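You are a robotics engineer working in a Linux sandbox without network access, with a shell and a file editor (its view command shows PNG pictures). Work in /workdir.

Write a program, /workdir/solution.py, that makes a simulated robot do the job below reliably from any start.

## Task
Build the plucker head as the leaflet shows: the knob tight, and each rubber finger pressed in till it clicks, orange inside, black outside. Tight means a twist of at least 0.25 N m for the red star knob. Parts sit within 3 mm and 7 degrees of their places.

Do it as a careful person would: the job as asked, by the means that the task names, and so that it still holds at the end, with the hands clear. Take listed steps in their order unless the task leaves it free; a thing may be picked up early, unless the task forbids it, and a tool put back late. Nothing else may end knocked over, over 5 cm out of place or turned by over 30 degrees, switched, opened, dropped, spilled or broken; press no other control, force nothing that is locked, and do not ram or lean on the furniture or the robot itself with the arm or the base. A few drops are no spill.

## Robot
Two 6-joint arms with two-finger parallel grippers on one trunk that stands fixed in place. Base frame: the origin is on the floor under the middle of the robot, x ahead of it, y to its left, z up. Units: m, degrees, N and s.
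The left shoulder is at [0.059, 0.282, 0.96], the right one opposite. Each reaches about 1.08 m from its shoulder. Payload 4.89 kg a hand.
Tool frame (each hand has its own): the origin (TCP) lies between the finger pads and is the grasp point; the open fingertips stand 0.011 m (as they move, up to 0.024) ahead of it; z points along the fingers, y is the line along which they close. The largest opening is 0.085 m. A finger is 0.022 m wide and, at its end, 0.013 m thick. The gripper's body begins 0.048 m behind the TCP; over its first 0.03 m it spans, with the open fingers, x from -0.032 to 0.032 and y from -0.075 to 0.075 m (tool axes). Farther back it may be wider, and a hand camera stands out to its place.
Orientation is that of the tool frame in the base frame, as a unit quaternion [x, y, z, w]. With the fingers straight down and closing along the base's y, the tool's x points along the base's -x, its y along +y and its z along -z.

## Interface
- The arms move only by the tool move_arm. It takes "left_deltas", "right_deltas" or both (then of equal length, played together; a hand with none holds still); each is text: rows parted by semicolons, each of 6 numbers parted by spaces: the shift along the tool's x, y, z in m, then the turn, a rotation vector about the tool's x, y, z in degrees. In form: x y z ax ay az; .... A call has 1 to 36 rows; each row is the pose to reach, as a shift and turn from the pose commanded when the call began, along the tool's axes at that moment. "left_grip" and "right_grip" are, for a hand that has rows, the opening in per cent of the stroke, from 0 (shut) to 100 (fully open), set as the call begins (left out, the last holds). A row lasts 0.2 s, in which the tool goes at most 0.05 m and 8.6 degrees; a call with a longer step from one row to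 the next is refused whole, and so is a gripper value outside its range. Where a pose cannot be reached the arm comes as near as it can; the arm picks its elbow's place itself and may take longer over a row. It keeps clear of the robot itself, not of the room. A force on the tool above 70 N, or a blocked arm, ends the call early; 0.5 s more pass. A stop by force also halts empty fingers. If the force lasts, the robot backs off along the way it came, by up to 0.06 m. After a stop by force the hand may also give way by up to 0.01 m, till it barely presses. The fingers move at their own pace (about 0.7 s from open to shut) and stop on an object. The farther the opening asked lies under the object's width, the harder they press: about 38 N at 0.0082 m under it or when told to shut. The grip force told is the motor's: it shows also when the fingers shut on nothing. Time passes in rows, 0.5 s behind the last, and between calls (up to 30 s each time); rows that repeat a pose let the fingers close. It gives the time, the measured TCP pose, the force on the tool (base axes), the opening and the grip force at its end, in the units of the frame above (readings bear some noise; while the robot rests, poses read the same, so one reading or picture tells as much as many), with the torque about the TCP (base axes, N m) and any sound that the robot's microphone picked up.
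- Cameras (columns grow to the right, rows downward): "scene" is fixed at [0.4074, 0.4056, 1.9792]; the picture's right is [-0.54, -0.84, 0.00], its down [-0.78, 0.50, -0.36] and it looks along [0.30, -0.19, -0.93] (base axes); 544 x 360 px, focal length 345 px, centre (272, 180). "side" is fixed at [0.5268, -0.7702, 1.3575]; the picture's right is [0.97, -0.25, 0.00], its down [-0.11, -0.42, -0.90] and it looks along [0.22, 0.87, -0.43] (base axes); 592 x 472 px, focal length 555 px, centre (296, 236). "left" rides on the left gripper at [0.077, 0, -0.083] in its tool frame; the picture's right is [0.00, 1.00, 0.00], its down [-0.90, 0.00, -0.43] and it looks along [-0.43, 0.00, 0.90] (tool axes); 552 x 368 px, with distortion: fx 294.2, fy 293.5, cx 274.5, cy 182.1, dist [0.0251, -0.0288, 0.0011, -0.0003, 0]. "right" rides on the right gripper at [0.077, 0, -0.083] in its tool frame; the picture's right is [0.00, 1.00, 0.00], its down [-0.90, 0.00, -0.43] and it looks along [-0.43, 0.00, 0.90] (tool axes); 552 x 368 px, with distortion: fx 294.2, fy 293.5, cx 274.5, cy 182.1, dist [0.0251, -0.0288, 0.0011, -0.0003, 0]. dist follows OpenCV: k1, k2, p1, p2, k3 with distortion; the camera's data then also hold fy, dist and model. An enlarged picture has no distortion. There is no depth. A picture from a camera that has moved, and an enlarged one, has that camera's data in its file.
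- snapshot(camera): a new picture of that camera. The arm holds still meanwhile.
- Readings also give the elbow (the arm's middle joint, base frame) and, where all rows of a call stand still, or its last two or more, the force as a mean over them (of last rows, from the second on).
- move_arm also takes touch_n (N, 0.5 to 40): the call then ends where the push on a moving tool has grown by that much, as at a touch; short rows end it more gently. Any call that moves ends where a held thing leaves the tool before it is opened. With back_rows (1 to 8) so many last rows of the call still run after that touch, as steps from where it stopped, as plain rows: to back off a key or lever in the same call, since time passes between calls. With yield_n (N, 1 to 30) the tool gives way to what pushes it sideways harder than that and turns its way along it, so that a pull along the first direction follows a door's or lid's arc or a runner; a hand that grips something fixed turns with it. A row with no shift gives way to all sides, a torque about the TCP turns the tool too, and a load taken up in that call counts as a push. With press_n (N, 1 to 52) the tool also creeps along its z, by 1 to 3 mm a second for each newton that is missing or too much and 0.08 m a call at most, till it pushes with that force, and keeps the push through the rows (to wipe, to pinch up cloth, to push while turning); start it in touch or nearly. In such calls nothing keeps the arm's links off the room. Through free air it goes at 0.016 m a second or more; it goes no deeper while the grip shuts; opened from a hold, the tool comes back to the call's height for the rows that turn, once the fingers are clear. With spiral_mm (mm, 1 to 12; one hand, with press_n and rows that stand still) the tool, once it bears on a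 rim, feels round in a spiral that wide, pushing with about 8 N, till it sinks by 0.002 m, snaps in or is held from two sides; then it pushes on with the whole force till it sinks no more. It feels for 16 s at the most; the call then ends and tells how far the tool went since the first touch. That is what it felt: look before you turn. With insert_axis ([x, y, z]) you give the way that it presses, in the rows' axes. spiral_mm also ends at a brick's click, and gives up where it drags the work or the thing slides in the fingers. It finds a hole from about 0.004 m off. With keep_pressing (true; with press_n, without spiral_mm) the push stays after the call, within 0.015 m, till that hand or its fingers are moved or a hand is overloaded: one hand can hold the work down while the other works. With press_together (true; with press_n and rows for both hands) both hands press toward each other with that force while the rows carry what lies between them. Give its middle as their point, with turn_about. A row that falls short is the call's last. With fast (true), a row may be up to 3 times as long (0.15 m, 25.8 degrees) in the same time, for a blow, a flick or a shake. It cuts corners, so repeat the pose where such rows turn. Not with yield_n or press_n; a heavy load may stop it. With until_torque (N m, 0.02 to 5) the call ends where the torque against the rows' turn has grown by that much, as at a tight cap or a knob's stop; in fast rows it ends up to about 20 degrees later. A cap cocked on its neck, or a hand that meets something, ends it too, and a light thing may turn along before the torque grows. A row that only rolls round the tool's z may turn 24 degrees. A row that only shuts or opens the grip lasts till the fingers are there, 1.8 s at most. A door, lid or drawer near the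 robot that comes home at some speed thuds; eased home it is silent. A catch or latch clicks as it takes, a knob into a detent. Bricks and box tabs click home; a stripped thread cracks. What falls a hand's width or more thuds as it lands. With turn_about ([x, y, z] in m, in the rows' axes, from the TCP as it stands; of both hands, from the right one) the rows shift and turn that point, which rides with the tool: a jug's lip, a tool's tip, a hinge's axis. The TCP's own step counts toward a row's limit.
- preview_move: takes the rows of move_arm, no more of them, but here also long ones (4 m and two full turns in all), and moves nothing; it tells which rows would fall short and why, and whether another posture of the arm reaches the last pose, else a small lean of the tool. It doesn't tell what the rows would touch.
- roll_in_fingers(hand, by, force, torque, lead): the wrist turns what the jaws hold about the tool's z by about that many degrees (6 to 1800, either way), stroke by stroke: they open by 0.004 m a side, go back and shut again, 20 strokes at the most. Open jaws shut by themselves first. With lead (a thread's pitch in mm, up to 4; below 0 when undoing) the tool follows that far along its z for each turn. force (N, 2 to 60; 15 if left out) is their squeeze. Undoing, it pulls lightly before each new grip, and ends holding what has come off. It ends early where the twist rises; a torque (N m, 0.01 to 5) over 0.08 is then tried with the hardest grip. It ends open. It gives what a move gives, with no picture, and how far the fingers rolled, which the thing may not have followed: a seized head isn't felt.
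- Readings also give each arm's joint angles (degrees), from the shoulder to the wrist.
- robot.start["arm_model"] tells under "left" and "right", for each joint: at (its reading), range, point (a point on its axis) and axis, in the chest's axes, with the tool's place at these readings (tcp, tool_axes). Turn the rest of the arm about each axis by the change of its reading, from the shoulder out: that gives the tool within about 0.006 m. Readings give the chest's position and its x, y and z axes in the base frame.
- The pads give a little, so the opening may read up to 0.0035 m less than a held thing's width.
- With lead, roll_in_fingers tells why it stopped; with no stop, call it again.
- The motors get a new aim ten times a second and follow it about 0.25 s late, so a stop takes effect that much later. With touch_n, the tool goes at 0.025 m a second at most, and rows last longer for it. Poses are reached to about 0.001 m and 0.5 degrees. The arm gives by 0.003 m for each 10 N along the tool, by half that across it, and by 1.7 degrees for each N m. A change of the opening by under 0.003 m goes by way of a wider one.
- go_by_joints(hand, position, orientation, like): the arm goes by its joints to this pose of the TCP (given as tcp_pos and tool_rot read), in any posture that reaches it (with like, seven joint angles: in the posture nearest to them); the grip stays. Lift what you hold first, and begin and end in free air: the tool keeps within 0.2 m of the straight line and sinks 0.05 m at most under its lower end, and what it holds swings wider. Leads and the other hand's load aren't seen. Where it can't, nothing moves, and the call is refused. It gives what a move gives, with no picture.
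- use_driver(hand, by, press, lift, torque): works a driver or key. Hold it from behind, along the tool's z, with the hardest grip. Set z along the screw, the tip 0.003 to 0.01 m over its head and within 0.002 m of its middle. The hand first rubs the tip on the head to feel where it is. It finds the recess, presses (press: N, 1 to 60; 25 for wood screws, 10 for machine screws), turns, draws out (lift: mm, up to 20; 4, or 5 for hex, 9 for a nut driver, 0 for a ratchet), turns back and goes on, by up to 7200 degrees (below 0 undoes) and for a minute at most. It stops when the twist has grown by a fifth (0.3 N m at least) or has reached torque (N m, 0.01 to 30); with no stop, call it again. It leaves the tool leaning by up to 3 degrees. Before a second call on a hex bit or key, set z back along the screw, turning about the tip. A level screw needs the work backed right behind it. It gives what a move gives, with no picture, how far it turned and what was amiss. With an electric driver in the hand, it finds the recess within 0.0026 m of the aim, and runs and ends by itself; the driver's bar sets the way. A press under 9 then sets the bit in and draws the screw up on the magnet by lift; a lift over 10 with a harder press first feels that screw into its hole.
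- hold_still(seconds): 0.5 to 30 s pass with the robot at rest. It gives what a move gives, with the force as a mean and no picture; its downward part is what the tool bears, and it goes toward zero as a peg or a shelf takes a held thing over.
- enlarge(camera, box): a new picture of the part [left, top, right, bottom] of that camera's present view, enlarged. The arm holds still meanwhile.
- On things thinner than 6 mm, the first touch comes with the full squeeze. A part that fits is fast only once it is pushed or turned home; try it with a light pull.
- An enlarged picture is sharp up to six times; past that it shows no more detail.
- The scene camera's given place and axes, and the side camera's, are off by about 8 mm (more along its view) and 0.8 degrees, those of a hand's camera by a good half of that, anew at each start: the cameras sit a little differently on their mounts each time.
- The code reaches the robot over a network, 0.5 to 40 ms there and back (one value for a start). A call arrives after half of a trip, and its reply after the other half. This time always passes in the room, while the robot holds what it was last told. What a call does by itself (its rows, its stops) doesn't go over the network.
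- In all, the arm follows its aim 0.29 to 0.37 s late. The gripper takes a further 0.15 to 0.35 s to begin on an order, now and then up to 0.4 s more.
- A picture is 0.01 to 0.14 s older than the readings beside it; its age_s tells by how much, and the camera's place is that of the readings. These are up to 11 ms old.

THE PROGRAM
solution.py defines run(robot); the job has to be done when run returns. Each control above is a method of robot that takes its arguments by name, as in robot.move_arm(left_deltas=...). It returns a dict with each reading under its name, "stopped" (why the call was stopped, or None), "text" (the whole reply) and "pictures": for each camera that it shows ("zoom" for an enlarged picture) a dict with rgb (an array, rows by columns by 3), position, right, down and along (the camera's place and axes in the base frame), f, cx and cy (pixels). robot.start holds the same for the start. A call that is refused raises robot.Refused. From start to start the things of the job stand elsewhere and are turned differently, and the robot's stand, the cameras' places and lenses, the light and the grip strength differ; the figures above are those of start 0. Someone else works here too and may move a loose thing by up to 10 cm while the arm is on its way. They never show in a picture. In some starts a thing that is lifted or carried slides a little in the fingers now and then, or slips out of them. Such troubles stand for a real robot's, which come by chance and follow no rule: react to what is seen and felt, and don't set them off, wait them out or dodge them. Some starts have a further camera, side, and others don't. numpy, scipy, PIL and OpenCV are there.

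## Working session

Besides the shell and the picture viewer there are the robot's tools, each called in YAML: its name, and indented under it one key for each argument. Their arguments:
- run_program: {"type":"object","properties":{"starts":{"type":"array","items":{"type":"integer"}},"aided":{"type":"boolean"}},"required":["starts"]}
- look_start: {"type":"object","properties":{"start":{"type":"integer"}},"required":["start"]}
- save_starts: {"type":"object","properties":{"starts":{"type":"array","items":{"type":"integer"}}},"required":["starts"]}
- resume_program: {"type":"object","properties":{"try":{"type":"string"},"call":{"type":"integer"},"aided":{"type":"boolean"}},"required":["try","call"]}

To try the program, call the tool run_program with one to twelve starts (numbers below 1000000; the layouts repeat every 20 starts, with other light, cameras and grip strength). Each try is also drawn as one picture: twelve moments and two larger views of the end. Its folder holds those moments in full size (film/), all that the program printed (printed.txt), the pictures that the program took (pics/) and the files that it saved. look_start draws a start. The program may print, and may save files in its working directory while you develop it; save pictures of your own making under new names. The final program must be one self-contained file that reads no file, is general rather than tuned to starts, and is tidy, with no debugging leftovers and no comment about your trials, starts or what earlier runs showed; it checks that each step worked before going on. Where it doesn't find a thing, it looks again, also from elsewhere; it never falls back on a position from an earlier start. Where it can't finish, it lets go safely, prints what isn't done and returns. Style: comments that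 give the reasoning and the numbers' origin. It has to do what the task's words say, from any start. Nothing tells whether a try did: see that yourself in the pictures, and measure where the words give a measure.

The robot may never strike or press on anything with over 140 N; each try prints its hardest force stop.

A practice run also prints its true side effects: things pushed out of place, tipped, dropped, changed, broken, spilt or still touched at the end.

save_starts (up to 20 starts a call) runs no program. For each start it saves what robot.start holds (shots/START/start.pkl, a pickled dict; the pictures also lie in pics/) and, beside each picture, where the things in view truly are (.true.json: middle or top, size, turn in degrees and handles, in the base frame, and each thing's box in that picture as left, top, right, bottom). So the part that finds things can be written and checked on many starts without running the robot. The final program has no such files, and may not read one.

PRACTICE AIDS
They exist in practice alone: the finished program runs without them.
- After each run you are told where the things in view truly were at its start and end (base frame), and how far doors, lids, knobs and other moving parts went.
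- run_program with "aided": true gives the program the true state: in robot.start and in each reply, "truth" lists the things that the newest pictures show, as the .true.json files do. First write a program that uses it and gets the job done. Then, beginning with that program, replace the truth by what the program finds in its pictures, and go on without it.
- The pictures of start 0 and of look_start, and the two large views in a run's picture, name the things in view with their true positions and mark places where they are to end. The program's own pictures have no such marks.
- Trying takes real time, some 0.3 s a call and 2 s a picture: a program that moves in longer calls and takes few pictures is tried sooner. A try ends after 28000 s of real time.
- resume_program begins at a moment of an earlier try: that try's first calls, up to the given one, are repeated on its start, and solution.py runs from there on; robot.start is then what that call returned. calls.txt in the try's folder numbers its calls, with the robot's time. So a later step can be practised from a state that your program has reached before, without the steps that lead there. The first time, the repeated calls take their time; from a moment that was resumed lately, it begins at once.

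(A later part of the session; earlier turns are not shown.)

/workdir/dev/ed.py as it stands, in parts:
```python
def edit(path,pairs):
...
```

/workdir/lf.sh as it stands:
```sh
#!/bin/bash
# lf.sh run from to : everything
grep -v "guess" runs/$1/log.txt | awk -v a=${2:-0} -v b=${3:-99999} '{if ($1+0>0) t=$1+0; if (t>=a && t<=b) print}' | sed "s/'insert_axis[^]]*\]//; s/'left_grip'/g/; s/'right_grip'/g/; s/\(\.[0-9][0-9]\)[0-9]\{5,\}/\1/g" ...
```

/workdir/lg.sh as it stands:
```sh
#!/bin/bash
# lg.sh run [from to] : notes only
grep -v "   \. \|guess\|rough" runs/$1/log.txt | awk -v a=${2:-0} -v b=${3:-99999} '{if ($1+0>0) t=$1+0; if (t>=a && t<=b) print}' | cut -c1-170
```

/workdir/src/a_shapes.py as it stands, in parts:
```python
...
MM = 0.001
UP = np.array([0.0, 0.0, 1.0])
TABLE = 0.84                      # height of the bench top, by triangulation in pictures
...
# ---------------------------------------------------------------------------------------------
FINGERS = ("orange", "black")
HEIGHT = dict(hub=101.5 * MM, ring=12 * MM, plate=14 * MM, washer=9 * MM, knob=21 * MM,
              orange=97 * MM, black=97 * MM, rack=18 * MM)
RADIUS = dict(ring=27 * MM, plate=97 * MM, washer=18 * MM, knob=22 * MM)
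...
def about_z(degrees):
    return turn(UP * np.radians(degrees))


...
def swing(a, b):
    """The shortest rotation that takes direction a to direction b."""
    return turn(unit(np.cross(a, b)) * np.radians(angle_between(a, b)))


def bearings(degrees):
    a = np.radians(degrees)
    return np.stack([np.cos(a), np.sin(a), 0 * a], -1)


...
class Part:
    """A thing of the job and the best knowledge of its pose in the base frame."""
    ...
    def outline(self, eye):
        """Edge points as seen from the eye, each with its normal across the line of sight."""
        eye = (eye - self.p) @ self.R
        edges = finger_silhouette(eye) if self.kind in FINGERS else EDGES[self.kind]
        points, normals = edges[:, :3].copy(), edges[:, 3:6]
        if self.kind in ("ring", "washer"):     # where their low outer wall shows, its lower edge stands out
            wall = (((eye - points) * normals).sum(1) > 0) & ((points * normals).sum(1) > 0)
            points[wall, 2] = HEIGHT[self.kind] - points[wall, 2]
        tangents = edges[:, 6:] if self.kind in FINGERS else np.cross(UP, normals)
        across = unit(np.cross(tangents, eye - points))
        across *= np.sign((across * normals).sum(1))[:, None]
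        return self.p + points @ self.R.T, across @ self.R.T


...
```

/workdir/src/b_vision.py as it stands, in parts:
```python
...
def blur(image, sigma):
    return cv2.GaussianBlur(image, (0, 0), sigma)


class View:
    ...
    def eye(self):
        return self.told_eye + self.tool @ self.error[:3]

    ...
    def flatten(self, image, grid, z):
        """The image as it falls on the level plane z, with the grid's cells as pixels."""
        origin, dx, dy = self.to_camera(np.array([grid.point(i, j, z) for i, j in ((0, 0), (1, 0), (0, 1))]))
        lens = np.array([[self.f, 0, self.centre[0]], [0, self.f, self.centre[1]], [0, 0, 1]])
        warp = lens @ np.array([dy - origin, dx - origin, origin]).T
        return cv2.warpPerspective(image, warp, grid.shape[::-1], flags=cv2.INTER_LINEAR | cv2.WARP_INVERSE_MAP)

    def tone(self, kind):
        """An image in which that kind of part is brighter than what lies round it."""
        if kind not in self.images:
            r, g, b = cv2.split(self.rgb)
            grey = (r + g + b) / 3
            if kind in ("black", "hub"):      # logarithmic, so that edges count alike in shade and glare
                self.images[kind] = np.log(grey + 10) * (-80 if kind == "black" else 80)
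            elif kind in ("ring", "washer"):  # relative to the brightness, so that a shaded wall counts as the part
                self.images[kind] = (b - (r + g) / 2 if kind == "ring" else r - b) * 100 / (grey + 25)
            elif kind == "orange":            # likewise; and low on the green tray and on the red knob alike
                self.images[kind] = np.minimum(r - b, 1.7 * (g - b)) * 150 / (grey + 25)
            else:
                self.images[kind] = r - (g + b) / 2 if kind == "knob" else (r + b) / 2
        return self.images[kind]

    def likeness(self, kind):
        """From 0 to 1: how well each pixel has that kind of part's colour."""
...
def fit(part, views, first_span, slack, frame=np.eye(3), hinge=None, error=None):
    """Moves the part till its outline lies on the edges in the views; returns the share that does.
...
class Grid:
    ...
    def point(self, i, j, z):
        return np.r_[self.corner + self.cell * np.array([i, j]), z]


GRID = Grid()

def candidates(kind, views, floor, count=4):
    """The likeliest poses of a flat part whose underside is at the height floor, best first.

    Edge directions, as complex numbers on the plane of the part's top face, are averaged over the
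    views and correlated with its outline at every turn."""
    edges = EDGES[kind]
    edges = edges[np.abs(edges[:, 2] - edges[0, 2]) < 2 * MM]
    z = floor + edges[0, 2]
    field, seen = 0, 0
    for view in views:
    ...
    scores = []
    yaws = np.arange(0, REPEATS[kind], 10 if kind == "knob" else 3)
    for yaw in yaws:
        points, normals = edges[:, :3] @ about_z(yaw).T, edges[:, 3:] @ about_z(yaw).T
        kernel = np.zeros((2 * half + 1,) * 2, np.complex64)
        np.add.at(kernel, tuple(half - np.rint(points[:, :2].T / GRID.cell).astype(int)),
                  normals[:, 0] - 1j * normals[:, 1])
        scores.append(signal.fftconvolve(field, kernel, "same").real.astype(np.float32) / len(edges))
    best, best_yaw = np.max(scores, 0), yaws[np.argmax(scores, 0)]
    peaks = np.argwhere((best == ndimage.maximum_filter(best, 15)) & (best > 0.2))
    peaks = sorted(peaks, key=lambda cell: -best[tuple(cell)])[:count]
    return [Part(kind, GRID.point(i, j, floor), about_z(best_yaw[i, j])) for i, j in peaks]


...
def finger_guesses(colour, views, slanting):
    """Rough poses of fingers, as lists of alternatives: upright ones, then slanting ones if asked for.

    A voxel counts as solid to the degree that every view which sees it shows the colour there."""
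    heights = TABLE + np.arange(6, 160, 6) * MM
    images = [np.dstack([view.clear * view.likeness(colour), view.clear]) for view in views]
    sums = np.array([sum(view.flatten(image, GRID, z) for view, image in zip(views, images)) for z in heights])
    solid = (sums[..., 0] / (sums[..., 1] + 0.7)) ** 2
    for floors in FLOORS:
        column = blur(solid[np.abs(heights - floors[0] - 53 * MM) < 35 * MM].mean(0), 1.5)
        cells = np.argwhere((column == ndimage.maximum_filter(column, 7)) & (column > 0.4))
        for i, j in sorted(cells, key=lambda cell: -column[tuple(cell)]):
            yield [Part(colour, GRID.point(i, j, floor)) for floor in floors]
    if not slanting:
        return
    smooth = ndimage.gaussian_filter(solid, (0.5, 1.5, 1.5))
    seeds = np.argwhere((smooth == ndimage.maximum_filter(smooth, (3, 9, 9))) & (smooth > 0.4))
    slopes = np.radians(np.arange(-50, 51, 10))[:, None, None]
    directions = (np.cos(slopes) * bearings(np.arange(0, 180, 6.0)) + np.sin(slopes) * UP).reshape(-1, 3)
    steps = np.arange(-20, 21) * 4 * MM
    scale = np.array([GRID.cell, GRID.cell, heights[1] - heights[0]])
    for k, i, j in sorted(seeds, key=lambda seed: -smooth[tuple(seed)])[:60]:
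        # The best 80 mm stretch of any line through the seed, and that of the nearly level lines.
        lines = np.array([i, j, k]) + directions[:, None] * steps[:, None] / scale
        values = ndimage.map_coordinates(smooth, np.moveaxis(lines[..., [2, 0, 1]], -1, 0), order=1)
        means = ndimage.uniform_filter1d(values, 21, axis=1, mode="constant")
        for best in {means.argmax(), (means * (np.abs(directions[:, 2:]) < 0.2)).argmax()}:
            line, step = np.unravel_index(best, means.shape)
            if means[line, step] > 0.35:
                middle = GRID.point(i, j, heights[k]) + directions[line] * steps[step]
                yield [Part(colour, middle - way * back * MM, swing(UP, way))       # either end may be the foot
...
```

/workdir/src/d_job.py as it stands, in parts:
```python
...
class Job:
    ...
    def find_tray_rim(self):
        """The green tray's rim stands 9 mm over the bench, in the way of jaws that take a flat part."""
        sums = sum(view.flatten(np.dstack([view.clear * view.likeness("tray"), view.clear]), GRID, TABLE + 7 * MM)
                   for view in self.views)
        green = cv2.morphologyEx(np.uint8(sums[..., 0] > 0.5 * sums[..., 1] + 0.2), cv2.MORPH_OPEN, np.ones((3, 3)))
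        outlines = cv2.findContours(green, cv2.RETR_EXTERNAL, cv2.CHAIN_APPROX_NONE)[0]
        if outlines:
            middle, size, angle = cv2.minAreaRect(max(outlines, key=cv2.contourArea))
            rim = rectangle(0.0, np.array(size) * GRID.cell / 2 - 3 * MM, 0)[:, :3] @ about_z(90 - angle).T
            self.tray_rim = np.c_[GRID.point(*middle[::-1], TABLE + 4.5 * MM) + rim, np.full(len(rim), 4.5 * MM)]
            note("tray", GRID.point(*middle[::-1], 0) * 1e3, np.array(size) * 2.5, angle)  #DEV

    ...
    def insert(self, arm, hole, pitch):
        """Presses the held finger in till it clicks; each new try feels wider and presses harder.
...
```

run_program:
  starts: [359,379,399,419]
  aided: true

```text
start 359: the program ran to its end; ended at 619 s after 242 calls; force stops 0; side effects: none; picture: runs/057_start359/film.png
truly, at the start (base frame, m): plucker hub middle [0.747, 0.02, 0.891], turned -90.0 degrees; blue seal ring middle [0.704, 0.521, 0.846], turned -148.0 degrees; white finger plate middle [0.832, 0.325, 0.859], turned -70.0 degrees; brass washer middle [0.648, 0.341, 0.849], turned -150.0 degrees; red star knob middle [0.63, 0.193, 0.853], turned 70.0 degrees; black rubber finger middle [0.751, -0.118, 0.888], turned 155.0 degrees; black rubber finger middle [0.624, -0.231, 0.888], turned 53.0 degrees; black rubber finger middle [0.625, -0.334, 0.888], turned -1.0 degrees; black rubber finger middle [0.67, -0.09, 0.888], turned 101.0 degrees; black rubber finger middle [0.825, -0.36, 0.894], turned 139.0 degrees; black rubber finger middle [0.816, -0.092, 0.888], turned 99.0 degrees; black rubber finger middle [0.857, 0.013, 0.888], turned 93.0 degrees; black rubber finger middle [0.824, -0.3, 0.894], turned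 -90.0 degrees; orange rubber finger middle [0.642, -0.158, 0.888], turned -80.0 degrees; orange rubber finger middle [0.634, -0.035, 0.888], turned 104.0 degrees; orange rubber finger middle [0.845, -0.476, 0.888], turned -43.0 degrees
truly, at the end (base frame, m): plucker hub middle [0.747, 0.02, 0.891], turned -90.0 degrees; blue seal ring middle [0.747, 0.02, 0.882], turned 168.0 degrees; white finger plate middle [0.747, 0.02, 0.904], turned -91.0 degrees; brass washer middle [0.748, 0.02, 0.923], turned -113.0 degrees; red star knob middle [0.632, 0.195, 0.853], turned 75.0 degrees; black rubber finger middle [0.751, -0.118, 0.888], turned 155.0 degrees; black rubber finger middle [0.624, -0.231, 0.888], turned 53.0 degrees; black rubber finger middle [0.625, -0.334, 0.888], turned -1.0 degrees; black rubber finger middle [0.67, -0.09, 0.888], turned 101.0 degrees; black rubber finger middle [0.825, -0.36, 0.894], turned 139.0 degrees; black rubber finger middle [0.816, -0.092, 0.888], turned 99.0 degrees; black rubber finger middle [0.807, 0.221, 0.892], turned 100.0 degrees; black rubber finger middle [0.824, -0.3, 0.894], turned -90.0 degrees; orange rubber finger middle [0.642, -0.158, 0.888], turned -80.0 degrees; orange rubber finger middle [0.634, -0.035, 0.888], turned 104.0 degrees; orange rubber finger middle [0.845, -0.476, 0.888], turned -43.0 degrees
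something came up with the washer part
The plucker head is built.

start 379: the program ran to its end; ended at 808 s after 408 calls; force stops 0; side effects: jug was pushed out of place; picture: runs/057_start379/film.png
truly, at the start (base frame, m): plucker hub middle [0.747, 0.02, 0.891], turned -90.0 degrees; blue seal ring middle [0.704, 0.521, 0.846], turned -148.0 degrees; white finger plate middle [0.832, 0.325, 0.859], turned -70.0 degrees; brass washer middle [0.648, 0.341, 0.849], turned -150.0 degrees; red star knob middle [0.63, 0.193, 0.853], turned 70.0 degrees; black rubber finger middle [0.751, -0.118, 0.888], turned 155.0 degrees; black rubber finger middle [0.624, -0.231, 0.888], turned 53.0 degrees; black rubber finger middle [0.625, -0.334, 0.888], turned -1.0 degrees; black rubber finger middle [0.67, -0.09, 0.888], turned 101.0 degrees; black rubber finger middle [0.825, -0.36, 0.894], turned 139.0 degrees; black rubber finger middle [0.816, -0.092, 0.888], turned 99.0 degrees; black rubber finger middle [0.857, 0.013, 0.888], turned 93.0 degrees; black rubber finger middle [0.824, -0.3, 0.894], turned -90.0 degrees; orange rubber finger middle [0.642, -0.158, 0.888], turned -80.0 degrees; orange rubber finger middle [0.634, -0.035, 0.888], turned 104.0 degrees; orange rubber finger middle [0.845, -0.476, 0.888], turned -43.0 degrees
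truly, at the end (base frame, m): plucker hub middle [0.747, 0.02, 0.891], turned -90.0 degrees; blue seal ring middle [0.746, 0.02, 0.882], turned 167.0 degrees; white finger plate middle [0.748, 0.021, 0.904], turned -89.0 degrees; brass washer middle [0.784, 0.32, 0.861], turned -154.0 degrees; red star knob middle [0.635, 0.194, 0.85], turned 73.0 degrees; black rubber finger middle [0.751, -0.118, 0.888], turned 155.0 degrees; black rubber finger middle [0.624, -0.231, 0.888], turned 53.0 degrees; black rubber finger middle [0.625, -0.334, 0.888], turned -1.0 degrees; black rubber finger middle [0.67, -0.09, 0.888], turned 101.0 degrees; black rubber finger middle [0.825, -0.36, 0.894], turned 139.0 degrees; black rubber finger middle [0.816, -0.092, 0.888], turned 99.0 degrees; black rubber finger middle [1.018, 0.197, 0.855], turned 92.0 degrees; black rubber finger middle [0.824, -0.3, 0.894], turned -90.0 degrees; orange rubber finger middle [0.642, -0.158, 0.888], turned -80.0 degrees; orange rubber finger middle [0.634, -0.035, 0.888], turned 104.0 degrees; orange rubber finger middle [0.845, -0.476, 0.888], turned -43.0 degrees
something came up with the washer part
the washer sits askew in the jaws
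the washer part left the left hand
something came up with the washer part
something came up with the washer part
something came up with the washer part
something came up with the washer part
something came up with the washer part
Giving up after 8 tries. Not done: washer, knob, 4 orange finger(s), 8 black finger(s)

start 399: the program ran to its end; ended at 1157 s after 714 calls; force stops 0; side effects: none; picture: runs/057_start399/film.png
truly, at the start (base frame, m): plucker hub middle [0.747, 0.02, 0.891], turned -90.0 degrees; blue seal ring middle [0.704, 0.521, 0.846], turned -148.0 degrees; white finger plate middle [0.832, 0.325, 0.859], turned -70.0 degrees; brass washer middle [0.648, 0.341, 0.849], turned -150.0 degrees; red star knob middle [0.63, 0.193, 0.853], turned 70.0 degrees; black rubber finger middle [0.751, -0.118, 0.888], turned 155.0 degrees; black rubber finger middle [0.624, -0.231, 0.888], turned 53.0 degrees; black rubber finger middle [0.625, -0.334, 0.888], turned -1.0 degrees; black rubber finger middle [0.67, -0.09, 0.888], turned 101.0 degrees; black rubber finger middle [0.825, -0.36, 0.894], turned 139.0 degrees; black rubber finger middle [0.816, -0.092, 0.888], turned 99.0 degrees; black rubber finger middle [0.857, 0.013, 0.888], turned 93.0 degrees; black rubber finger middle [0.824, -0.3, 0.894], turned -90.0 degrees; orange rubber finger middle [0.642, -0.158, 0.888], turned -80.0 degrees; orange rubber finger middle [0.634, -0.035, 0.888], turned 104.0 degrees; orange rubber finger middle [0.845, -0.476, 0.888], turned -43.0 degrees
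truly, at the end (base frame, m): plucker hub middle [0.747, 0.02, 0.891], turned -90.0 degrees; blue seal ring middle [0.747, 0.02, 0.882], turned 158.0 degrees; white finger plate middle [0.748, 0.019, 0.904], turned -90.0 degrees; brass washer middle [0.798, 0.338, 0.862], turned -121.0 degrees; red star knob middle [0.631, 0.194, 0.853], turned 74.0 degrees; black rubber finger middle [0.751, -0.118, 0.888], turned 155.0 degrees; black rubber finger middle [0.624, -0.231, 0.888], turned 53.0 degrees; black rubber finger middle [0.625, -0.334, 0.888], turned -1.0 degrees; black rubber finger middle [0.67, -0.09, 0.888], turned 101.0 degrees; black rubber finger middle [0.825, -0.36, 0.894], turned 139.0 degrees; black rubber finger middle [0.816, -0.092, 0.888], turned 99.0 degrees; black rubber finger middle [0.746, 0.16, 0.889], turned 100.0 degrees; black rubber finger middle [0.824, -0.3, 0.894], turned -90.0 degrees; orange rubber finger middle [0.642, -0.158, 0.888], turned -80.0 degrees; orange rubber finger middle [0.634, -0.035, 0.888], turned 104.0 degrees; orange rubber finger middle [0.845, -0.476, 0.888], turned -43.0 degrees
the ring part is not where it was seen
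the washer sits askew in the jaws
the washer is nowhere to be seen
the washer is nowhere to be seen
the washer is nowhere to be seen
the washer is nowhere to be seen
the washer is nowhere to be seen
the washer is nowhere to be seen
the washer is nowhere to be seen
Giving up after 8 tries. Not done: washer, knob, 4 orange finger(s), 8 black finger(s)

start 419: the program ran to its end; ended at 459 s after 177 calls; force stops 0; side effects: none; picture: runs/057_start419/film.png
truly, at the start (base frame, m): plucker hub middle [0.747, 0.02, 0.891], turned -90.0 degrees; blue seal ring middle [0.704, 0.521, 0.846], turned -148.0 degrees; white finger plate middle [0.832, 0.325, 0.859], turned -70.0 degrees; brass washer middle [0.648, 0.341, 0.849], turned -150.0 degrees; red star knob middle [0.63, 0.193, 0.853], turned 70.0 degrees; black rubber finger middle [0.751, -0.118, 0.888], turned 155.0 degrees; black rubber finger middle [0.624, -0.231, 0.888], turned 53.0 degrees; black rubber finger middle [0.625, -0.334, 0.888], turned -1.0 degrees; black rubber finger middle [0.67, -0.09, 0.888], turned 101.0 degrees; black rubber finger middle [0.825, -0.36, 0.894], turned 139.0 degrees; black rubber finger middle [0.816, -0.092, 0.888], turned 99.0 degrees; black rubber finger middle [0.857, 0.013, 0.888], turned 93.0 degrees; black rubber finger middle [0.824, -0.3, 0.894], turned -90.0 degrees; orange rubber finger middle [0.642, -0.158, 0.888], turned -80.0 degrees; orange rubber finger middle [0.634, -0.035, 0.888], turned 104.0 degrees; orange rubber finger middle [0.845, -0.476, 0.888], turned -43.0 degrees
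truly, at the end (base frame, m): plucker hub middle [0.747, 0.02, 0.891], turned -90.0 degrees; blue seal ring middle [0.747, 0.021, 0.882], turned 167.0 degrees; white finger plate middle [0.747, 0.02, 0.904], turned -90.0 degrees; brass washer middle [0.747, 0.021, 0.923], turned 127.0 degrees; red star knob middle [0.631, 0.194, 0.853], turned 75.0 degrees; black rubber finger middle [0.751, -0.118, 0.888], turned 155.0 degrees; black rubber finger middle [0.624, -0.231, 0.888], turned 53.0 degrees; black rubber finger middle [0.625, -0.334, 0.888], turned -1.0 degrees; black rubber finger middle [0.67, -0.09, 0.888], turned 101.0 degrees; black rubber finger middle [0.825, -0.36, 0.894], turned 139.0 degrees; black rubber finger middle [0.816, -0.092, 0.888], turned 99.0 degrees; black rubber finger middle [0.748, 0.159, 0.889], turned 100.0 degrees; black rubber finger middle [0.824, -0.3, 0.894], turned -90.0 degrees; orange rubber finger middle [0.642, -0.158, 0.888], turned -80.0 degrees; orange rubber finger middle [0.634, -0.035, 0.888], turned 104.0 degrees; orange rubber finger middle [0.845, -0.476, 0.888], turned -43.0 degrees
The plucker head is built.
```

```bash
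cd /workdir && ./lg.sh 057_start379 155 640 | grep -v "^      \|in hand.*xx\|\[0\.[0-9 .]*\]$\|rack\|head moved\| tray \[\|fingers\|inspect plate\|inspect knob" | cut -c1-150 | head -80
```

```text
 160.4 last look left washer [648.5 340.4 844.5] tilt 1.5 yaw -0.1 0.77 [-0.22 -0.31  0.03] cost 0.80
 166.6 lifted [-0.17  0.12 -3.33]
 167.6 hold tray 52.20 [683.81 247.3  844.5 ] [ 0.25  0.43 -0.87] [ 0.54 -0.8  -0.25]
 174.0 hold tray 52.20 [683.81 247.3  844.5 ] [ 0.25  0.43 -0.87] [ 0.54 -0.8  -0.25]
 174.0 hold tray 2.74 [720.45 243.2  844.5 ] [ 0.13  0.48 -0.87] [-0.22 -0.84 -0.5 ]
 174.0 hold tray 2.74 [720.45 243.2  844.5 ] [ 0.13  0.48 -0.87] [-0.22 -0.84 -0.5 ]
 174.0 ASIDE black [750.8 220.9 843.5] tilt 0.0 yaw 0.0 left 0.00 0.00
 183.2 last look left black [749.  220.8 844. ] tilt 0.1 yaw 0.0 0.90 [-1.78 -0.1   0.53] cost 0.00
 190.6 lifted [-0.05 -0.02 -0.2 ]
 192.0 in hand black as is 0.79 opening 18.10
 192.0 delivery left black [807.4 219.5 840. ] tilt 0.0 yaw 0.0 cost 0.00 spin 23
 194.5 in hand black as is 0.76 opening 18.10
 206.9 MISHAP something came up with the washer part
 234.0 inspect washer [647.9 341.1 844.5] tilt 2.3 yaw -0.1 0.79
 267.8 last look left washer [647.4 341.3 844.8] tilt 1.7 yaw -0.1 0.77 [-0.44  0.28  0.28] cost 1.20
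 275.0 lifted [ 0.24 -0.11 -3.43]
 276.0 hold tray 1.28 [720.66 273.32 844.5 ] [ 0.13  0.48 -0.87] [ 0.3  -0.85 -0.43]
 500.1 inward 30 30 [24.54 24.39 24.29]
 504.1 in hand washer as is 0.00 opening 35.00
 504.1 MISHAP the washer sits askew in the jaws
 506.5 MISHAP the washer part left the left hand
 531.3 inspect washer [784.6 324.2 857.4] tilt 27.3 yaw -95.6 0.90
 552.3 last look left washer [784.3 324.5 857.4] tilt 27.5 yaw -94.6 0.86 [-0.33  0.26  0.  ] cost 0.60
 559.8 lifted [ 0.52 -0.41 -2.81]
 560.8 hold tray inf [929.56 305.14 844.5 ] [ 0.26  0.22 -0.94] [-0.72 -0.6  -0.34]
 563.5 hold tray inf [929.56 305.14 844.5 ] [ 0.26  0.22 -0.94] [-0.72 -0.6  -0.34]
 563.5 hold tray inf [929.56 305.14 844.5 ] [ 0.26  0.22 -0.94] [-0.72 -0.6  -0.34]
 563.5 MISHAP something came up with the washer part
 589.4 inspect washer [785.3 324.6 857. ] tilt 27.1 yaw -98.7 0.90
 611.9 last look left washer [785.2 324.5 857.2] tilt 27.0 yaw -96.6 0.88 [ 0.02 -0.09  0.16] cost 1.00
 618.7 lifted [ 0.18 -0.22 -2.81]
 619.7 hold tray inf [930.28 304.59 844.5 ] [ 0.26  0.22 -0.94] [-0.72 -0.6  -0.34]
 622.4 hold tray inf [930.28 304.59 844.5 ] [ 0.26  0.22 -0.94] [-0.72 -0.6  -0.34]
 622.4 hold tray inf [930.28 304.59 844.5 ] [ 0.26  0.22 -0.94] [-0.72 -0.6  -0.34]
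 622.4 MISHAP something came up with the washer part
```

View /workdir/runs/057_start379/film.png

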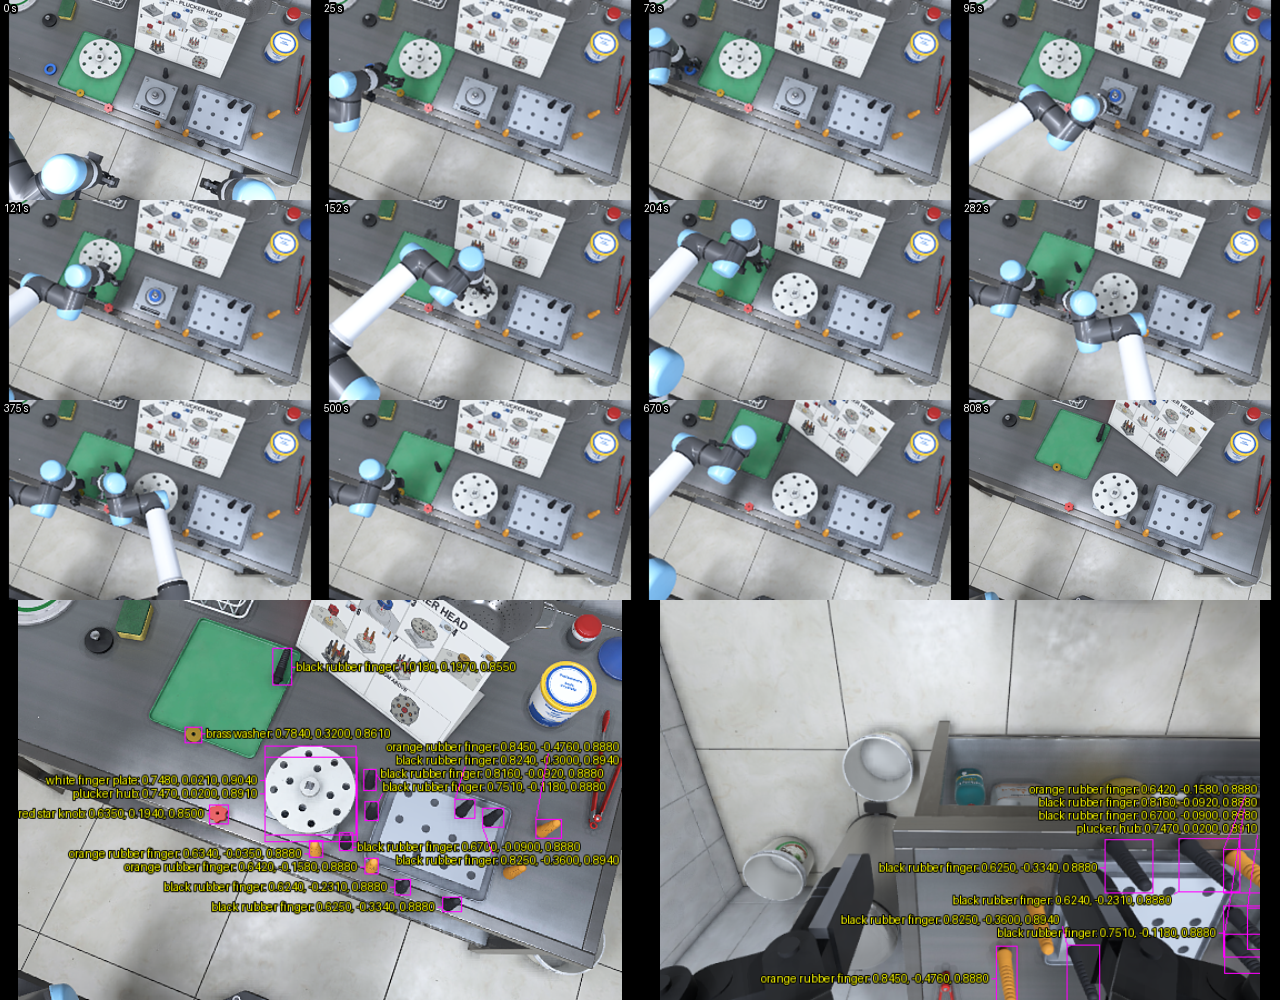

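```bash
cd /workdir && ./lf.sh 057_start379 274 507 125 | sed 's/T=\[[^]]*\]//' | grep -v "\. l n=2  p" | cut -c1-110 | tail -62
```

```text
 275.0    . l n=3  p=[645.6 342.1 872.2] F=[ 0.2 -0.1 -3.4]  o=36.1  
 275.0 lifted [ 0.24 -0.11 -3.43]
 276.0 hold tray 1.28 [720.66 273.32 844.5 ] [ 0.13  0.48 -0.87] [ 0.3  -0.85 -0.43]
 281.7    . r n=20 {g: 0.0} p=[636.7 184.5 992.5] F=[-0.7 -0.5  1.2]  o=0.2  
 283.7    . r n=7  p=[724.9 274.6 895.4] F=[0.1 0.4 0.5]  o=0.2  
 285.9    . r n=8 {'touch_n': 4} p=[719.4 273.4 871.2] F=[-0.2  0.4  2.3]  o=0.2  
 287.0    . r n=2  p=[719.3 273.3 870.9] F=[ 2.   1.5 13.4]  o=0.2  
 288.0    . r n=0 pull p=[719.3 273.3 870.9] F=[ 1.1  1.2 13.4]  o=0.2  
 289.0    . r n=2  p=[719.2 273.2 870.8] F=[ 0.1  0.6 21. ]  o=0.2  
 290.0    . r n=0 pull p=[719.2 273.2 870.8] F=[-0.   0.5 20.9]  o=0.2  
 291.1    . r n=2  p=[719.1 273.2 870.7] F=[-0.2 -1.4 25.7]  o=0.2  
 292.1    . r n=0 pull p=[719.1 273.2 870.7] F=[-0.4 -1.6 25.9]  o=0.2  
 308.6    . l n=0 pull p=[646.3 342.5 868.5] F=[  3.2   0.6 -11.4]  o=36.1  
 325.1    . l n=0 pull p=[646.4 342.3 869.2] F=[  2.5   3.1 -13.3]  o=36.1  
 341.7    . l n=0 pull p=[646.5 342.1 869.9] F=[  2.4   3.2 -13.2]  o=36.1  
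 358.2    . l n=0 pull p=[646.5 342.  870.4] F=[  2.    2.8 -11.9]  o=36.1  
 374.7    . l n=0 pull p=[646.6 341.8 870.9] F=[ -0.6   2.6 -12.8]  o=36.1  
 391.3    . l n=0 pull p=[646.3 341.8 871.4] F=[ -0.8   2.6 -12.8]  o=36.1  
 407.8    . l n=0 pull p=[646.3 341.7 871.9] F=[ -0.7   2.6 -12.9]  o=36.1  
 424.4    . l n=0 pull p=[646.6 341.9 872.6] F=[ -2.1   0.8 -15.4]  o=36.1  
 440.9    . l n=0 pull p=[646.7 341.8 873.2] F=[ -3.8   1.2 -14.4]  o=36.1  
 457.4    . l n=0 pull p=[647.  341.1 875.5] F=[ -1.5   2.3 -12.4]  o=36.1  
 473.9    . l n=0 pull p=[647.  340.8 878.3] F=[-2.8 -1.8 -4.5]  o=36.1  
 490.5    . l n=0 pull p=[646.9 340.3 882.8] F=[-4.9 -2.2  0.4]  o=36.5  
 491.9    . r n=4  p=[718.7 274.6 976.4] F=[ 0.1  0.  -0.4]  o=0.2  
 492.9    . r n=2  p=[722.1 273.8 991.9] F=[ 0.6  0.8 -0.3]  o=0.2  
 494.4    . r n=4  p=[640.2 186.5 989.5] F=[ 0.2 -0.4 -0.5]  o=0.2  
 495.4    . r n=2  p=[639.9 186.5 992.1] F=[-0.1 -0.6 -0.2]  o=0.2  
 500.1    . r n=20  p=[ 449.6 -552.5 1146.9] F=[0.7 0.2 0. ]  o=0.2  
 500.1 inward 30 30 [24.54 24.39 24.29]
 502.7    . l n=10  p=[790.7 328.3 895. ] F=[-2.4  1.4 -3.8]  o=36.5  
 504.1    . l n=4  p=[793.9 327.4 989.3] F=[ 0.   1.5 -3.3]  o=35.0  
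 504.1 in hand washer as is 0.00 opening 35.00
 504.1 MISHAP the washer sits askew in the jaws
 506.5    . l n=3  p=[789.2 327.6 909. ] F=[-0.3  0.6 -0.3]  o=0.0 stopped in row 3 (left hand): the held
 506.5 MISHAP the washer part left the left hand
```

```bash
cd /workdir && ./lg.sh 057_start399 | grep "hold tray\|J \|inward\|in hand washer\|MISHAP" | head -12 | cut -c1-130; t=$(./lg.sh 057_start399 | grep "askew" | head -1 | awk '{print int($1)}'); ./lf.sh 057_start399 $((t-75)) $((t+16)) 150 | sed 's/T=\[[^]]*\]//' | cut -c1-120
```

```text
  69.6 MISHAP the ring part is not where it was seen
 136.2 inward 31 31 [89.83 86.86 83.98]
 227.3 hold tray 5.57 [683.13 247.95 844.5 ] [-0.13  0.48 -0.87] [ 0.23 -0.83 -0.5 ]
 411.7 J open washer [647.4 342.9 847. ] tilt 4.1 yaw 0.0 0.71 0.00
 575.2 inward 30 30 [33.12 33.89 33.09]
 579.1 in hand washer as is 0.11 opening 35.50
 579.1 MISHAP the washer sits askew in the jaws
 667.4 MISHAP the washer is nowhere to be seen
 747.5 MISHAP the washer is nowhere to be seen
 825.0 MISHAP the washer is nowhere to be seen
 900.6 MISHAP the washer is nowhere to be seen
 985.8 MISHAP the washer is nowhere to be seen
 517.1    . l n=0 pull p=[646.7 343.6 881.6] F=[-1.8  5.1 -5. ]  o=36.7  
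 518.1    . l n=2  p=[646.7 344.  882. ] F=[-1.3  3.9 -7.4]  o=36.7  
 533.7    . l n=0 pull p=[646.1 344.3 883.8] F=[-1.6  6.7 -5.8]  o=36.7  
 534.7    . l n=2  p=[645.9 344.4 884. ] F=[-1.7  7.  -7.1]  o=36.7  
 550.3    . l n=0 pull p=[646.3 342.3 886.9] F=[-0.3  1.9 -2.6]  o=35.5  
 551.3    . l n=2  p=[646.7 341.6 890.6] F=[-0.6  0.1 -0.5]  o=35.5  
 566.8    . l n=0 pull p=[646.7 341.6 890.5] F=[ 0.   0.  -0.6]  o=35.5  
 568.3    . r n=4  p=[684.4 249.7 972.8] F=[-0.7 -1.  -0.3]  o=0.0  
 569.3    . r n=2  p=[682.5 248.2 989.3] F=[ 0.3  0.  -0.7]  o=0.0  
 570.8    . r n=4  p=[599.9 160.  989.2] F=[-0.5  0.1  0.4]  o=0.0  
 575.2    . r n=19  p=[ 451.6 -550.6 1146.4] F=[ 0.4  0.2 -0.1]  o=0.0  
 575.2 inward 30 30 [33.12 33.89 33.09]
 577.9    . l n=10  p=[791.2 326.2 904.4] F=[-0.6 -0.1 -0.4]  o=35.5  
 579.1    . l n=3  p=[791.1 324.9 987.6] F=[-0.4  0.5 -1.1]  o=35.5  
 579.1 in hand washer as is 0.11 opening 35.50
 579.1 MISHAP the washer sits askew in the jaws
 580.3    . l n=2  p=[790.7 326.6 986.6] F=[ 0.2  0.  -0.2]  o=35.5  
 581.6    . l n=3  p=[791.5 325.3 901.9] F=[-0.7  0.3 -0.2]  o=35.5  
 583.8    . l n=12 {'touch_n': 3} p=[791.8 326.4 879.9] F=[-0.1  0.   2.8]  o=8.9 stopped in row 8 (left hand): the forc
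 585.0    . l n=1 {g: 24.58} p=[791.6 326.2 879.3] F=[-0.3 -0.2  1.1]  o=20.9  
 586.4    . l n=4  p=[790.9 326.7 986.1] F=[ 0.2  0.4 -0.3]  o=20.9  
 587.7    . r n=1 {g: 14.11} p=[ 451.7 -550.6 1146.4] F=[ 0.2 -0.1 -0.4]  o=11.9  
 590.4    . l n=10 {g: 99.99} p=[ 606.8  622.8 1106.4] F=[ 0.7  0.9 -0.3]  o=85.3  
 592.3    . l n=6 {g: 99.99} p=[ 759.3  511.2 1136.5] F=[ 0.5 -0.2 -0.1]  o=85.3  
 594.3    . l n=6 {g: 99.99} p=[ 604.4  391.7 1107. ] F=[-0.7 -0.1 -0.5]  o=85.3  
```

```bash
cd /workdir && cat exp/jam.py | head -80; sed -n 30,70p exp/base.py; ls -d runs/*start*9 | tr '\n' ' '; for r in $(grep -l "hold tray" runs/*/log.txt); do echo $r $(grep -c "J open" $r) $(grep "MISHAP" $r | cut -c15-60 | sort | uniq -c | tr -s ' ' | tr '\n' ';'); done
```

```text
import os
START = int(os.getcwd().split("start")[-1]) if "start" in os.getcwd() else 0
VARIANT = (START // 20) % 4
_order = Arm.order
def order(self, control, **arguments):
    reply = _order(self, control, **arguments)
    for t in reply.get("truth", []) or []:
        if "washer" in t["name"] and control == "enlarge":
            DEV["truth"] = (t["centre"], t["tilt"], t["yaw"])
    return reply
Arm.order = order


def pull_off_tray(self, arm):
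    helper, part, (grasp_p, grasp_R) = self.other(arm), arm.load(), arm.taken_at
    p, R = self.tray_hold(arm)
    above = np.r_[p[:2], self.ceiling + helper.hang(p, R)]
    aside = above + 0.12 * unit((helper.base - p) * [1, 1, 0])
    helper.travel(aside, R, self.ceiling, 0)
    helper.move((above, R), (p + 0.02 * UP, R))
    helper.move((p - 6 * MM * UP, R), step=4 * MM, touch=4)
    for _ in range(3):
        helper.move((helper.p - (30 - helper.force[2]) * GIVE * UP, helper.R))
    offset = grasp_p - part.p
    t0 = DEV["t"]
    note("J variant", VARIANT, "closing", grasp_R[:, 1], "grip", arm.reply["left_grip_force"])
    for cycle in range(10):
        arm.set_jaws(46 * MM)
        view = arm.look(part.middle, 35 * MM)
        share = max((fit(g, [view], 4 * MM, (3, 3, 3, 10, 10, 1)), k, g) for k, g in enumerate([part.copy(), Part("washer", part.p + 3 * MM * UP, part.R)]))
        part = share[2]
        show(view, [part])
        note("J open", part, round(share[0], 2), DEV.get("truth"), "helper", helper.reply["right_wrist_force"])
        if part.tilt > 10:
            note("J RESULT tilted", DEV["t"] - t0); raise SystemExit
        arm.settle(part.p + offset - 1.5 * MM * UP, grasp_R)
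        arm.set_jaws(0)
        arm.take(part)
        z0 = arm.p[2]
        about = ((part.middle - arm.p) @ arm.R).round(4).tolist()
        arm.pull(15, 0.5)
        for k in range(5):
            if arm.bears_more():
                arm.pull(15, 0.5)
                wave = np.array([1, 1, -1, -1] * 8 + [0, 0, 0])[:, None]
                if VARIANT == 0:
                    arm.pull(15, 7)
                elif VARIANT == 1:
                    arm.call(wave * [0, 3 * MM, 0, 0, 0, 0])
                elif VARIANT == 2:
                    arm.call(wave * [0, 0, 0, 0, 0, 3])
                else:
                    arm.call(wave * [0, 0, 0, 3, 0, 0], turn_about=about)
                arm.look(part.middle, 35 * MM)
                note("J   ", round((arm.p[2] - z0) * 1e3, 1), arm.force, round(arm.opening * 1e3, 1), DEV.get("truth"))
            if not arm.bears_more():
                arm.move((arm.p + 4 * MM * UP, arm.R))
                arm.pull(6, 1)
                if not arm.bears_more():
                    arm.look(part.middle, 35 * MM)
                    note("J RESULT free", DEV["t"] - t0, arm.opening * 1e3, DEV.get("truth")); raise SystemExit
            if arm.p[2] > z0 + 2.5 * MM:
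                break
    note("J RESULT stuck", DEV["t"] - t0); raise SystemExit
Job.pull_off_tray = pull_off_tray


def run(robot):
    job = Job(robot)
    try:
        job.take_stock()
        part = job.parts["washer"]
        job.pick(job.left, part, job.top_grasp(job.left, part, 0))
    except Mishap as m:
        note("J RESULT mishap", m)
    except SystemExit:
        pass
        r.to((780,270,873),R)
    r.go(tag='press',still=12,press_n=n,keep_pressing=True,insert_axis=(np.array([0,0,-1.])@r.R).tolist())
def rows(h,steps,tag='',**k):
    """steps: list of (d mm, rot deg) in base axes, relative to the commanded pose at call start"""
    rr=[np.r_[np.array(d)*1e-3@h.R,np.array(a,float)@h.R] for d,a in steps]
    h.read(h.r.move_arm(**{h.side+'_deltas':'; '.join(' '.join('%.5f'%v for v in r) for r in rr)},**k),tag)
runs/013_start29 runs/013_start39 runs/019_start59 runs/020_start59 runs/021_start59 runs/022_start59 runs/023_start59 runs/024_start19 runs/025_start19 runs/026_start59 runs/027_start59 runs/028_start59 runs/029_start59 runs/030_start59 runs/031_start59 runs/032_start59 runs/033_start59 runs/034_start19 runs/034_start59 runs/035_start19 runs/036_start19 runs/036_start39 runs/036_start59 runs/036_start79 runs/038_start19 runs/038_start9 runs/043_start19 runs/044_start119 runs/044_start139 runs/044_start159 runs/044_start19 runs/044_start39 runs/044_start59 runs/044_start79 runs/044_start99 runs/045_start119 runs/045_start179 runs/045_start19 runs/045_start199 runs/045_start39 runs/045_start59 runs/045_start79 runs/045_start99 runs/046_start179 runs/046_start199 runs/046_start219 runs/046_start39 runs/046_start59 runs/046_start79 runs/047_start179 runs/047_start199 runs/047_start219 runs/048_start309 runs/048_start319 runs/049_start329 runs/056_start359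 runs/057_start359 runs/057_start379 runs/057_start399 runs/057_start419 runs/024_start19/log.txt 0
runs/034_start19/log.txt 0 7 the washer part left the left hand;
runs/034_start59/log.txt 0
runs/035_start19/log.txt 0 1 something came up with the washer part; 1 the right arm was stopped: stopped in row 1 (l; 1 the washer is nowhere to be seen; 2 the washer part left the left hand;
runs/036_start19/log.txt 0 1 the orange part left the right hand;
runs/036_start39/log.txt 0
runs/036_start59/log.txt 0 1 the washer does not go onto the hub;
runs/036_start79/log.txt 0 1 the ring part is not where it was seen; 1 the washer does not go onto the hub;
runs/038_start19/log.txt 0 1 the black part left the left hand; 1 the orange finger slides in the jaws; 7 the washer part left the left hand;
runs/043_start19/log.txt 0 1 the washer is not on its seat; 5 the washer is nowhere to be seen; 2 the washer part left the left hand;
runs/044_start119/log.txt 10
runs/044_start139/log.txt 5
runs/044_start159/log.txt 7
runs/044_start19/log.txt 9
runs/044_start39/log.txt 10
runs/044_start59/log.txt 10
runs/044_start79/log.txt 10
runs/044_start99/log.txt 4
runs/045_start119/log.txt 1
runs/045_start179/log.txt 1 1 something came up with the washer part;
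runs/045_start19/log.txt 1
runs/045_start199/log.txt 2 1 something came up with the washer part;
runs/045_start39/log.txt 1 1 something came up with the washer part;
runs/045_start59/log.txt 2 1 something came up with the washer part;
runs/045_start79/log.txt 2 1 something came up with the washer part;
runs/045_start99/log.txt 1
runs/046_start179/log.txt 1 7 the washer is nowhere to be seen; 1 the washer part left the left hand;
runs/046_start199/log.txt 1 1 the washer part left the left hand;
runs/046_start219/log.txt 1 1 the jaws did not close on the washer part alon; 1 the washer turned on edge in the jaws;
runs/046_start39/log.txt 1
runs/046_start59/log.txt 1
runs/046_start79/log.txt 1
runs/047_start179/log.txt 1 1 the washer part left the left hand;
runs/047_start199/log.txt 1 1 the washer part left the left hand;
runs/047_start219/log.txt 1 1 the washer sits askew in the jaws;
runs/048_start319/log.txt 2 1 something came up with the washer part; 1 the orange part left the right hand;
runs/056_start359/log.txt 0 8 something came up with the washer part;
runs/057_start359/log.txt 1 1 something came up with the washer part;
runs/057_start379/log.txt 0 6 something came up with the washer part; 1 the washer part left the left hand; 1 the washer sits askew in the jaws;
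runs/057_start399/log.txt 1 1 the ring part is not where it was seen; 7 the washer is nowhere to be seen; 1 the washer sits askew in the jaws;
runs/057_start419/log.txt 0
```

```bash
cd /workdir && cp -r src src_v9 && python3 - <<'EOF'
import sys
sys.path.insert(0,'dev')
from ed import edit
edit('src/a_shapes.py',[
('''        if self.kind in ("ring", "washer"):     # where their low outer wall shows, its lower edge stands out
            wall = (((eye - points) * normals).sum(1) > 0) & ((points * normals).sum(1) > 0)
            points[wall, 2] = HEIGHT[self.kind] - points[wall, 2]
''','''        if self.kind in DISCS:          # where their low outer wall shows, its farther edge stands out
            wall = (((eye - points) * normals).sum(1) > 0) & ((points * normals).sum(1) > 0)
            under = wall != (eye[2] < HEIGHT[self.kind] / 2)
            points[under, 2] = HEIGHT[self.kind] - points[under, 2]
'''),
('''FINGERS = ("orange", "black")
''','''FINGERS = ("orange", "black")
DISCS = ("ring", "washer")        # these are alike on both sides, and can stand on edge
'''),
])
edit('src/b_vision.py',[
('''            elif kind in ("ring", "washer"):  # relative''','''            elif kind in DISCS:               # relative'''),
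('''def candidates(kind, views, floor, count=4):
''','''def peaks(values, size, least):
    """The cells that are over least and the highest within a window of that size; highest first."""
    cells = np.argwhere((values == ndimage.maximum_filter(values, size)) & (values > least))
    return sorted(cells, key=lambda cell: -values[tuple(cell)])


def solidity(kind, views, z):
    """For the cells at height z: the share of the views in sight of each that show the kind's colour."""
    sums = sum(view.flatten(np.dstack([view.clear * view.likeness(kind), view.clear]), GRID, z) for view in views)
    return sums[..., 0] / (sums[..., 1] + 0.7)          # one view alone is not quite believed


def candidates(kind, views, floor, count=4):
'''),
('''    best, best_yaw = np.max(scores, 0), yaws[np.argmax(scores, 0)]
    peaks = np.argwhere((best == ndimage.maximum_filter(best, 15)) & (best > 0.2))
    peaks = sorted(peaks, key=lambda cell: -best[tuple(cell)])[:count]
    return [Part(kind, GRID.point(i, j, floor), about_z(best_yaw[i, j])) for i, j in peaks]
''','''    best_yaw = yaws[np.argmax(scores, 0)]
    return [Part(kind, GRID.point(i, j, floor), about_z(best_yaw[i, j]))
            for i, j in peaks(np.max(scores, 0), 15, 0.2)[:count]]


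def edgewise(kind, views):
    """Poses of a disc that stands on edge: at each patch of its colour, the one that fits best."""
    z = TABLE + 2 * MM + RADIUS[kind]
    for i, j in peaks(blur(solidity(kind, views, z), 2), 15, 0.3)[:12]:
        guesses = [Part(kind, GRID.point(i, j, z) - axis * HEIGHT[kind] / 2, swing(UP, axis))
                   for axis in bearings(np.arange(0, 180, 15))]
        yield max(guesses, key=lambda guess: fit(guess, views, 8 * MM, (8, 8, 3, 5, 5, 10)))
'''),
('''    images = [np.dstack([view.clear * view.likeness(colour), view.clear]) for view in views]
    sums = np.array([sum(view.flatten(image, GRID, z) for view, image in zip(views, images)) for z in heights])
    solid = (sums[..., 0] / (sums[..., 1] + 0.7)) ** 2
''','''    solid = np.array([solidity(colour, views, z) for z in heights]) ** 2
'''),
('''        cells = np.argwhere((column == ndimage.maximum_filter(column, 7)) & (column > 0.4))
        for i, j in sorted(cells, key=lambda cell: -column[tuple(cell)]):
''','''        for i, j in peaks(column, 7, 0.4):
'''),
('''    seeds = np.argwhere((smooth == ndimage.maximum_filter(smooth, (3, 9, 9))) & (smooth > 0.4))
''',''),
('''    for k, i, j in sorted(seeds, key=lambda seed: -smooth[tuple(seed)])[:60]:
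        # The best 80 mm stretch of any line through the seed,''','''    for k, i, j in peaks(smooth, (3, 9, 9), 0.4)[:60]:
        # The best 80 mm stretch of any line through that voxel,'''),
])
edit('src/d_job.py',[
('''        sums = sum(view.flatten(np.dstack([view.clear * view.likeness("tray"), view.clear]), GRID, TABLE + 7 * MM)
                   for view in self.views)
        green = cv2.morphologyEx(np.uint8(sums[..., 0] > 0.5 * sums[..., 1] + 0.2), cv2.MORPH_OPEN, np.ones((3, 3)))
''','''        green = np.uint8(solidity("tray", self.views, TABLE + 7 * MM) > 0.48)
        green = cv2.morphologyEx(green, cv2.MORPH_OPEN, np.ones((3, 3)))
'''),
])
EOF
python3 build.py; cat dev/load.py; ls runs/057_start399 | grep "^v" | sed -n 40,75p | tr '\n' ' '; ls runs/057_start399/pics | wc -l
```

```text
1783 lines
"""Offline access to the pictures of a run of the final build (no views.pkl)."""
import sys,json,pickle,glob,os,numpy as np
from PIL import Image
sys.path.insert(0,'/workdir')
import importlib.util
def module(path='/workdir/solution.py'):
    spec=importlib.util.spec_from_file_location('sol',path); m=importlib.util.module_from_spec(spec); spec.loader.exec_module(m); return m
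class Fake:
    def __init__(s,start): s.start=start
def arms(S,start):
    st=pickle.load(open(f'/workdir/shots/{start}/start.pkl','rb')); r=Fake(st)
    return r,{side:S.Arm(r,side) for side in ('left','right')}
def view(S,run,k,arm,opening=0.085):
    j=json.load(open(f'{run}/pics/{k:03d}_zoom.json')); j['rgb']=np.array(Image.open(f'{run}/pics/{k:03d}_zoom.png').convert('RGB'))
    ax=S.Rotation.from_matrix(np.array([j['right'],j['down'],j['along']]).T).as_matrix()
    R=ax@np.linalg.inv(arm.sight); R=S.Rotation.from_matrix(R).as_matrix(); p=np.array(j['position'])-R@arm.eye
    v=S.View(j,p,R,opening,arm.camera_error); v.tcp=p; v.index=k; return v
v051_0411.jpg v052_0579.jpg v059_0605.jpg v060_0605.jpg v085_0667.jpg v086_0667.jpg v093_0684.jpg v094_0684.jpg v119_0747.jpg v120_0747.jpg v127_0768.jpg v128_0768.jpg v159_0845.jpg v160_0845.jpg v191_0922.jpg v192_0922.jpg v217_0985.jpg v218_0985.jpg v225_1005.jpg v226_1005.jpg v251_1068.jpg v252_1068.jpg v259_1087.jpg v260_1087.jpg v285_1149.jpg v286_1149.jpg views.pkl 582
```

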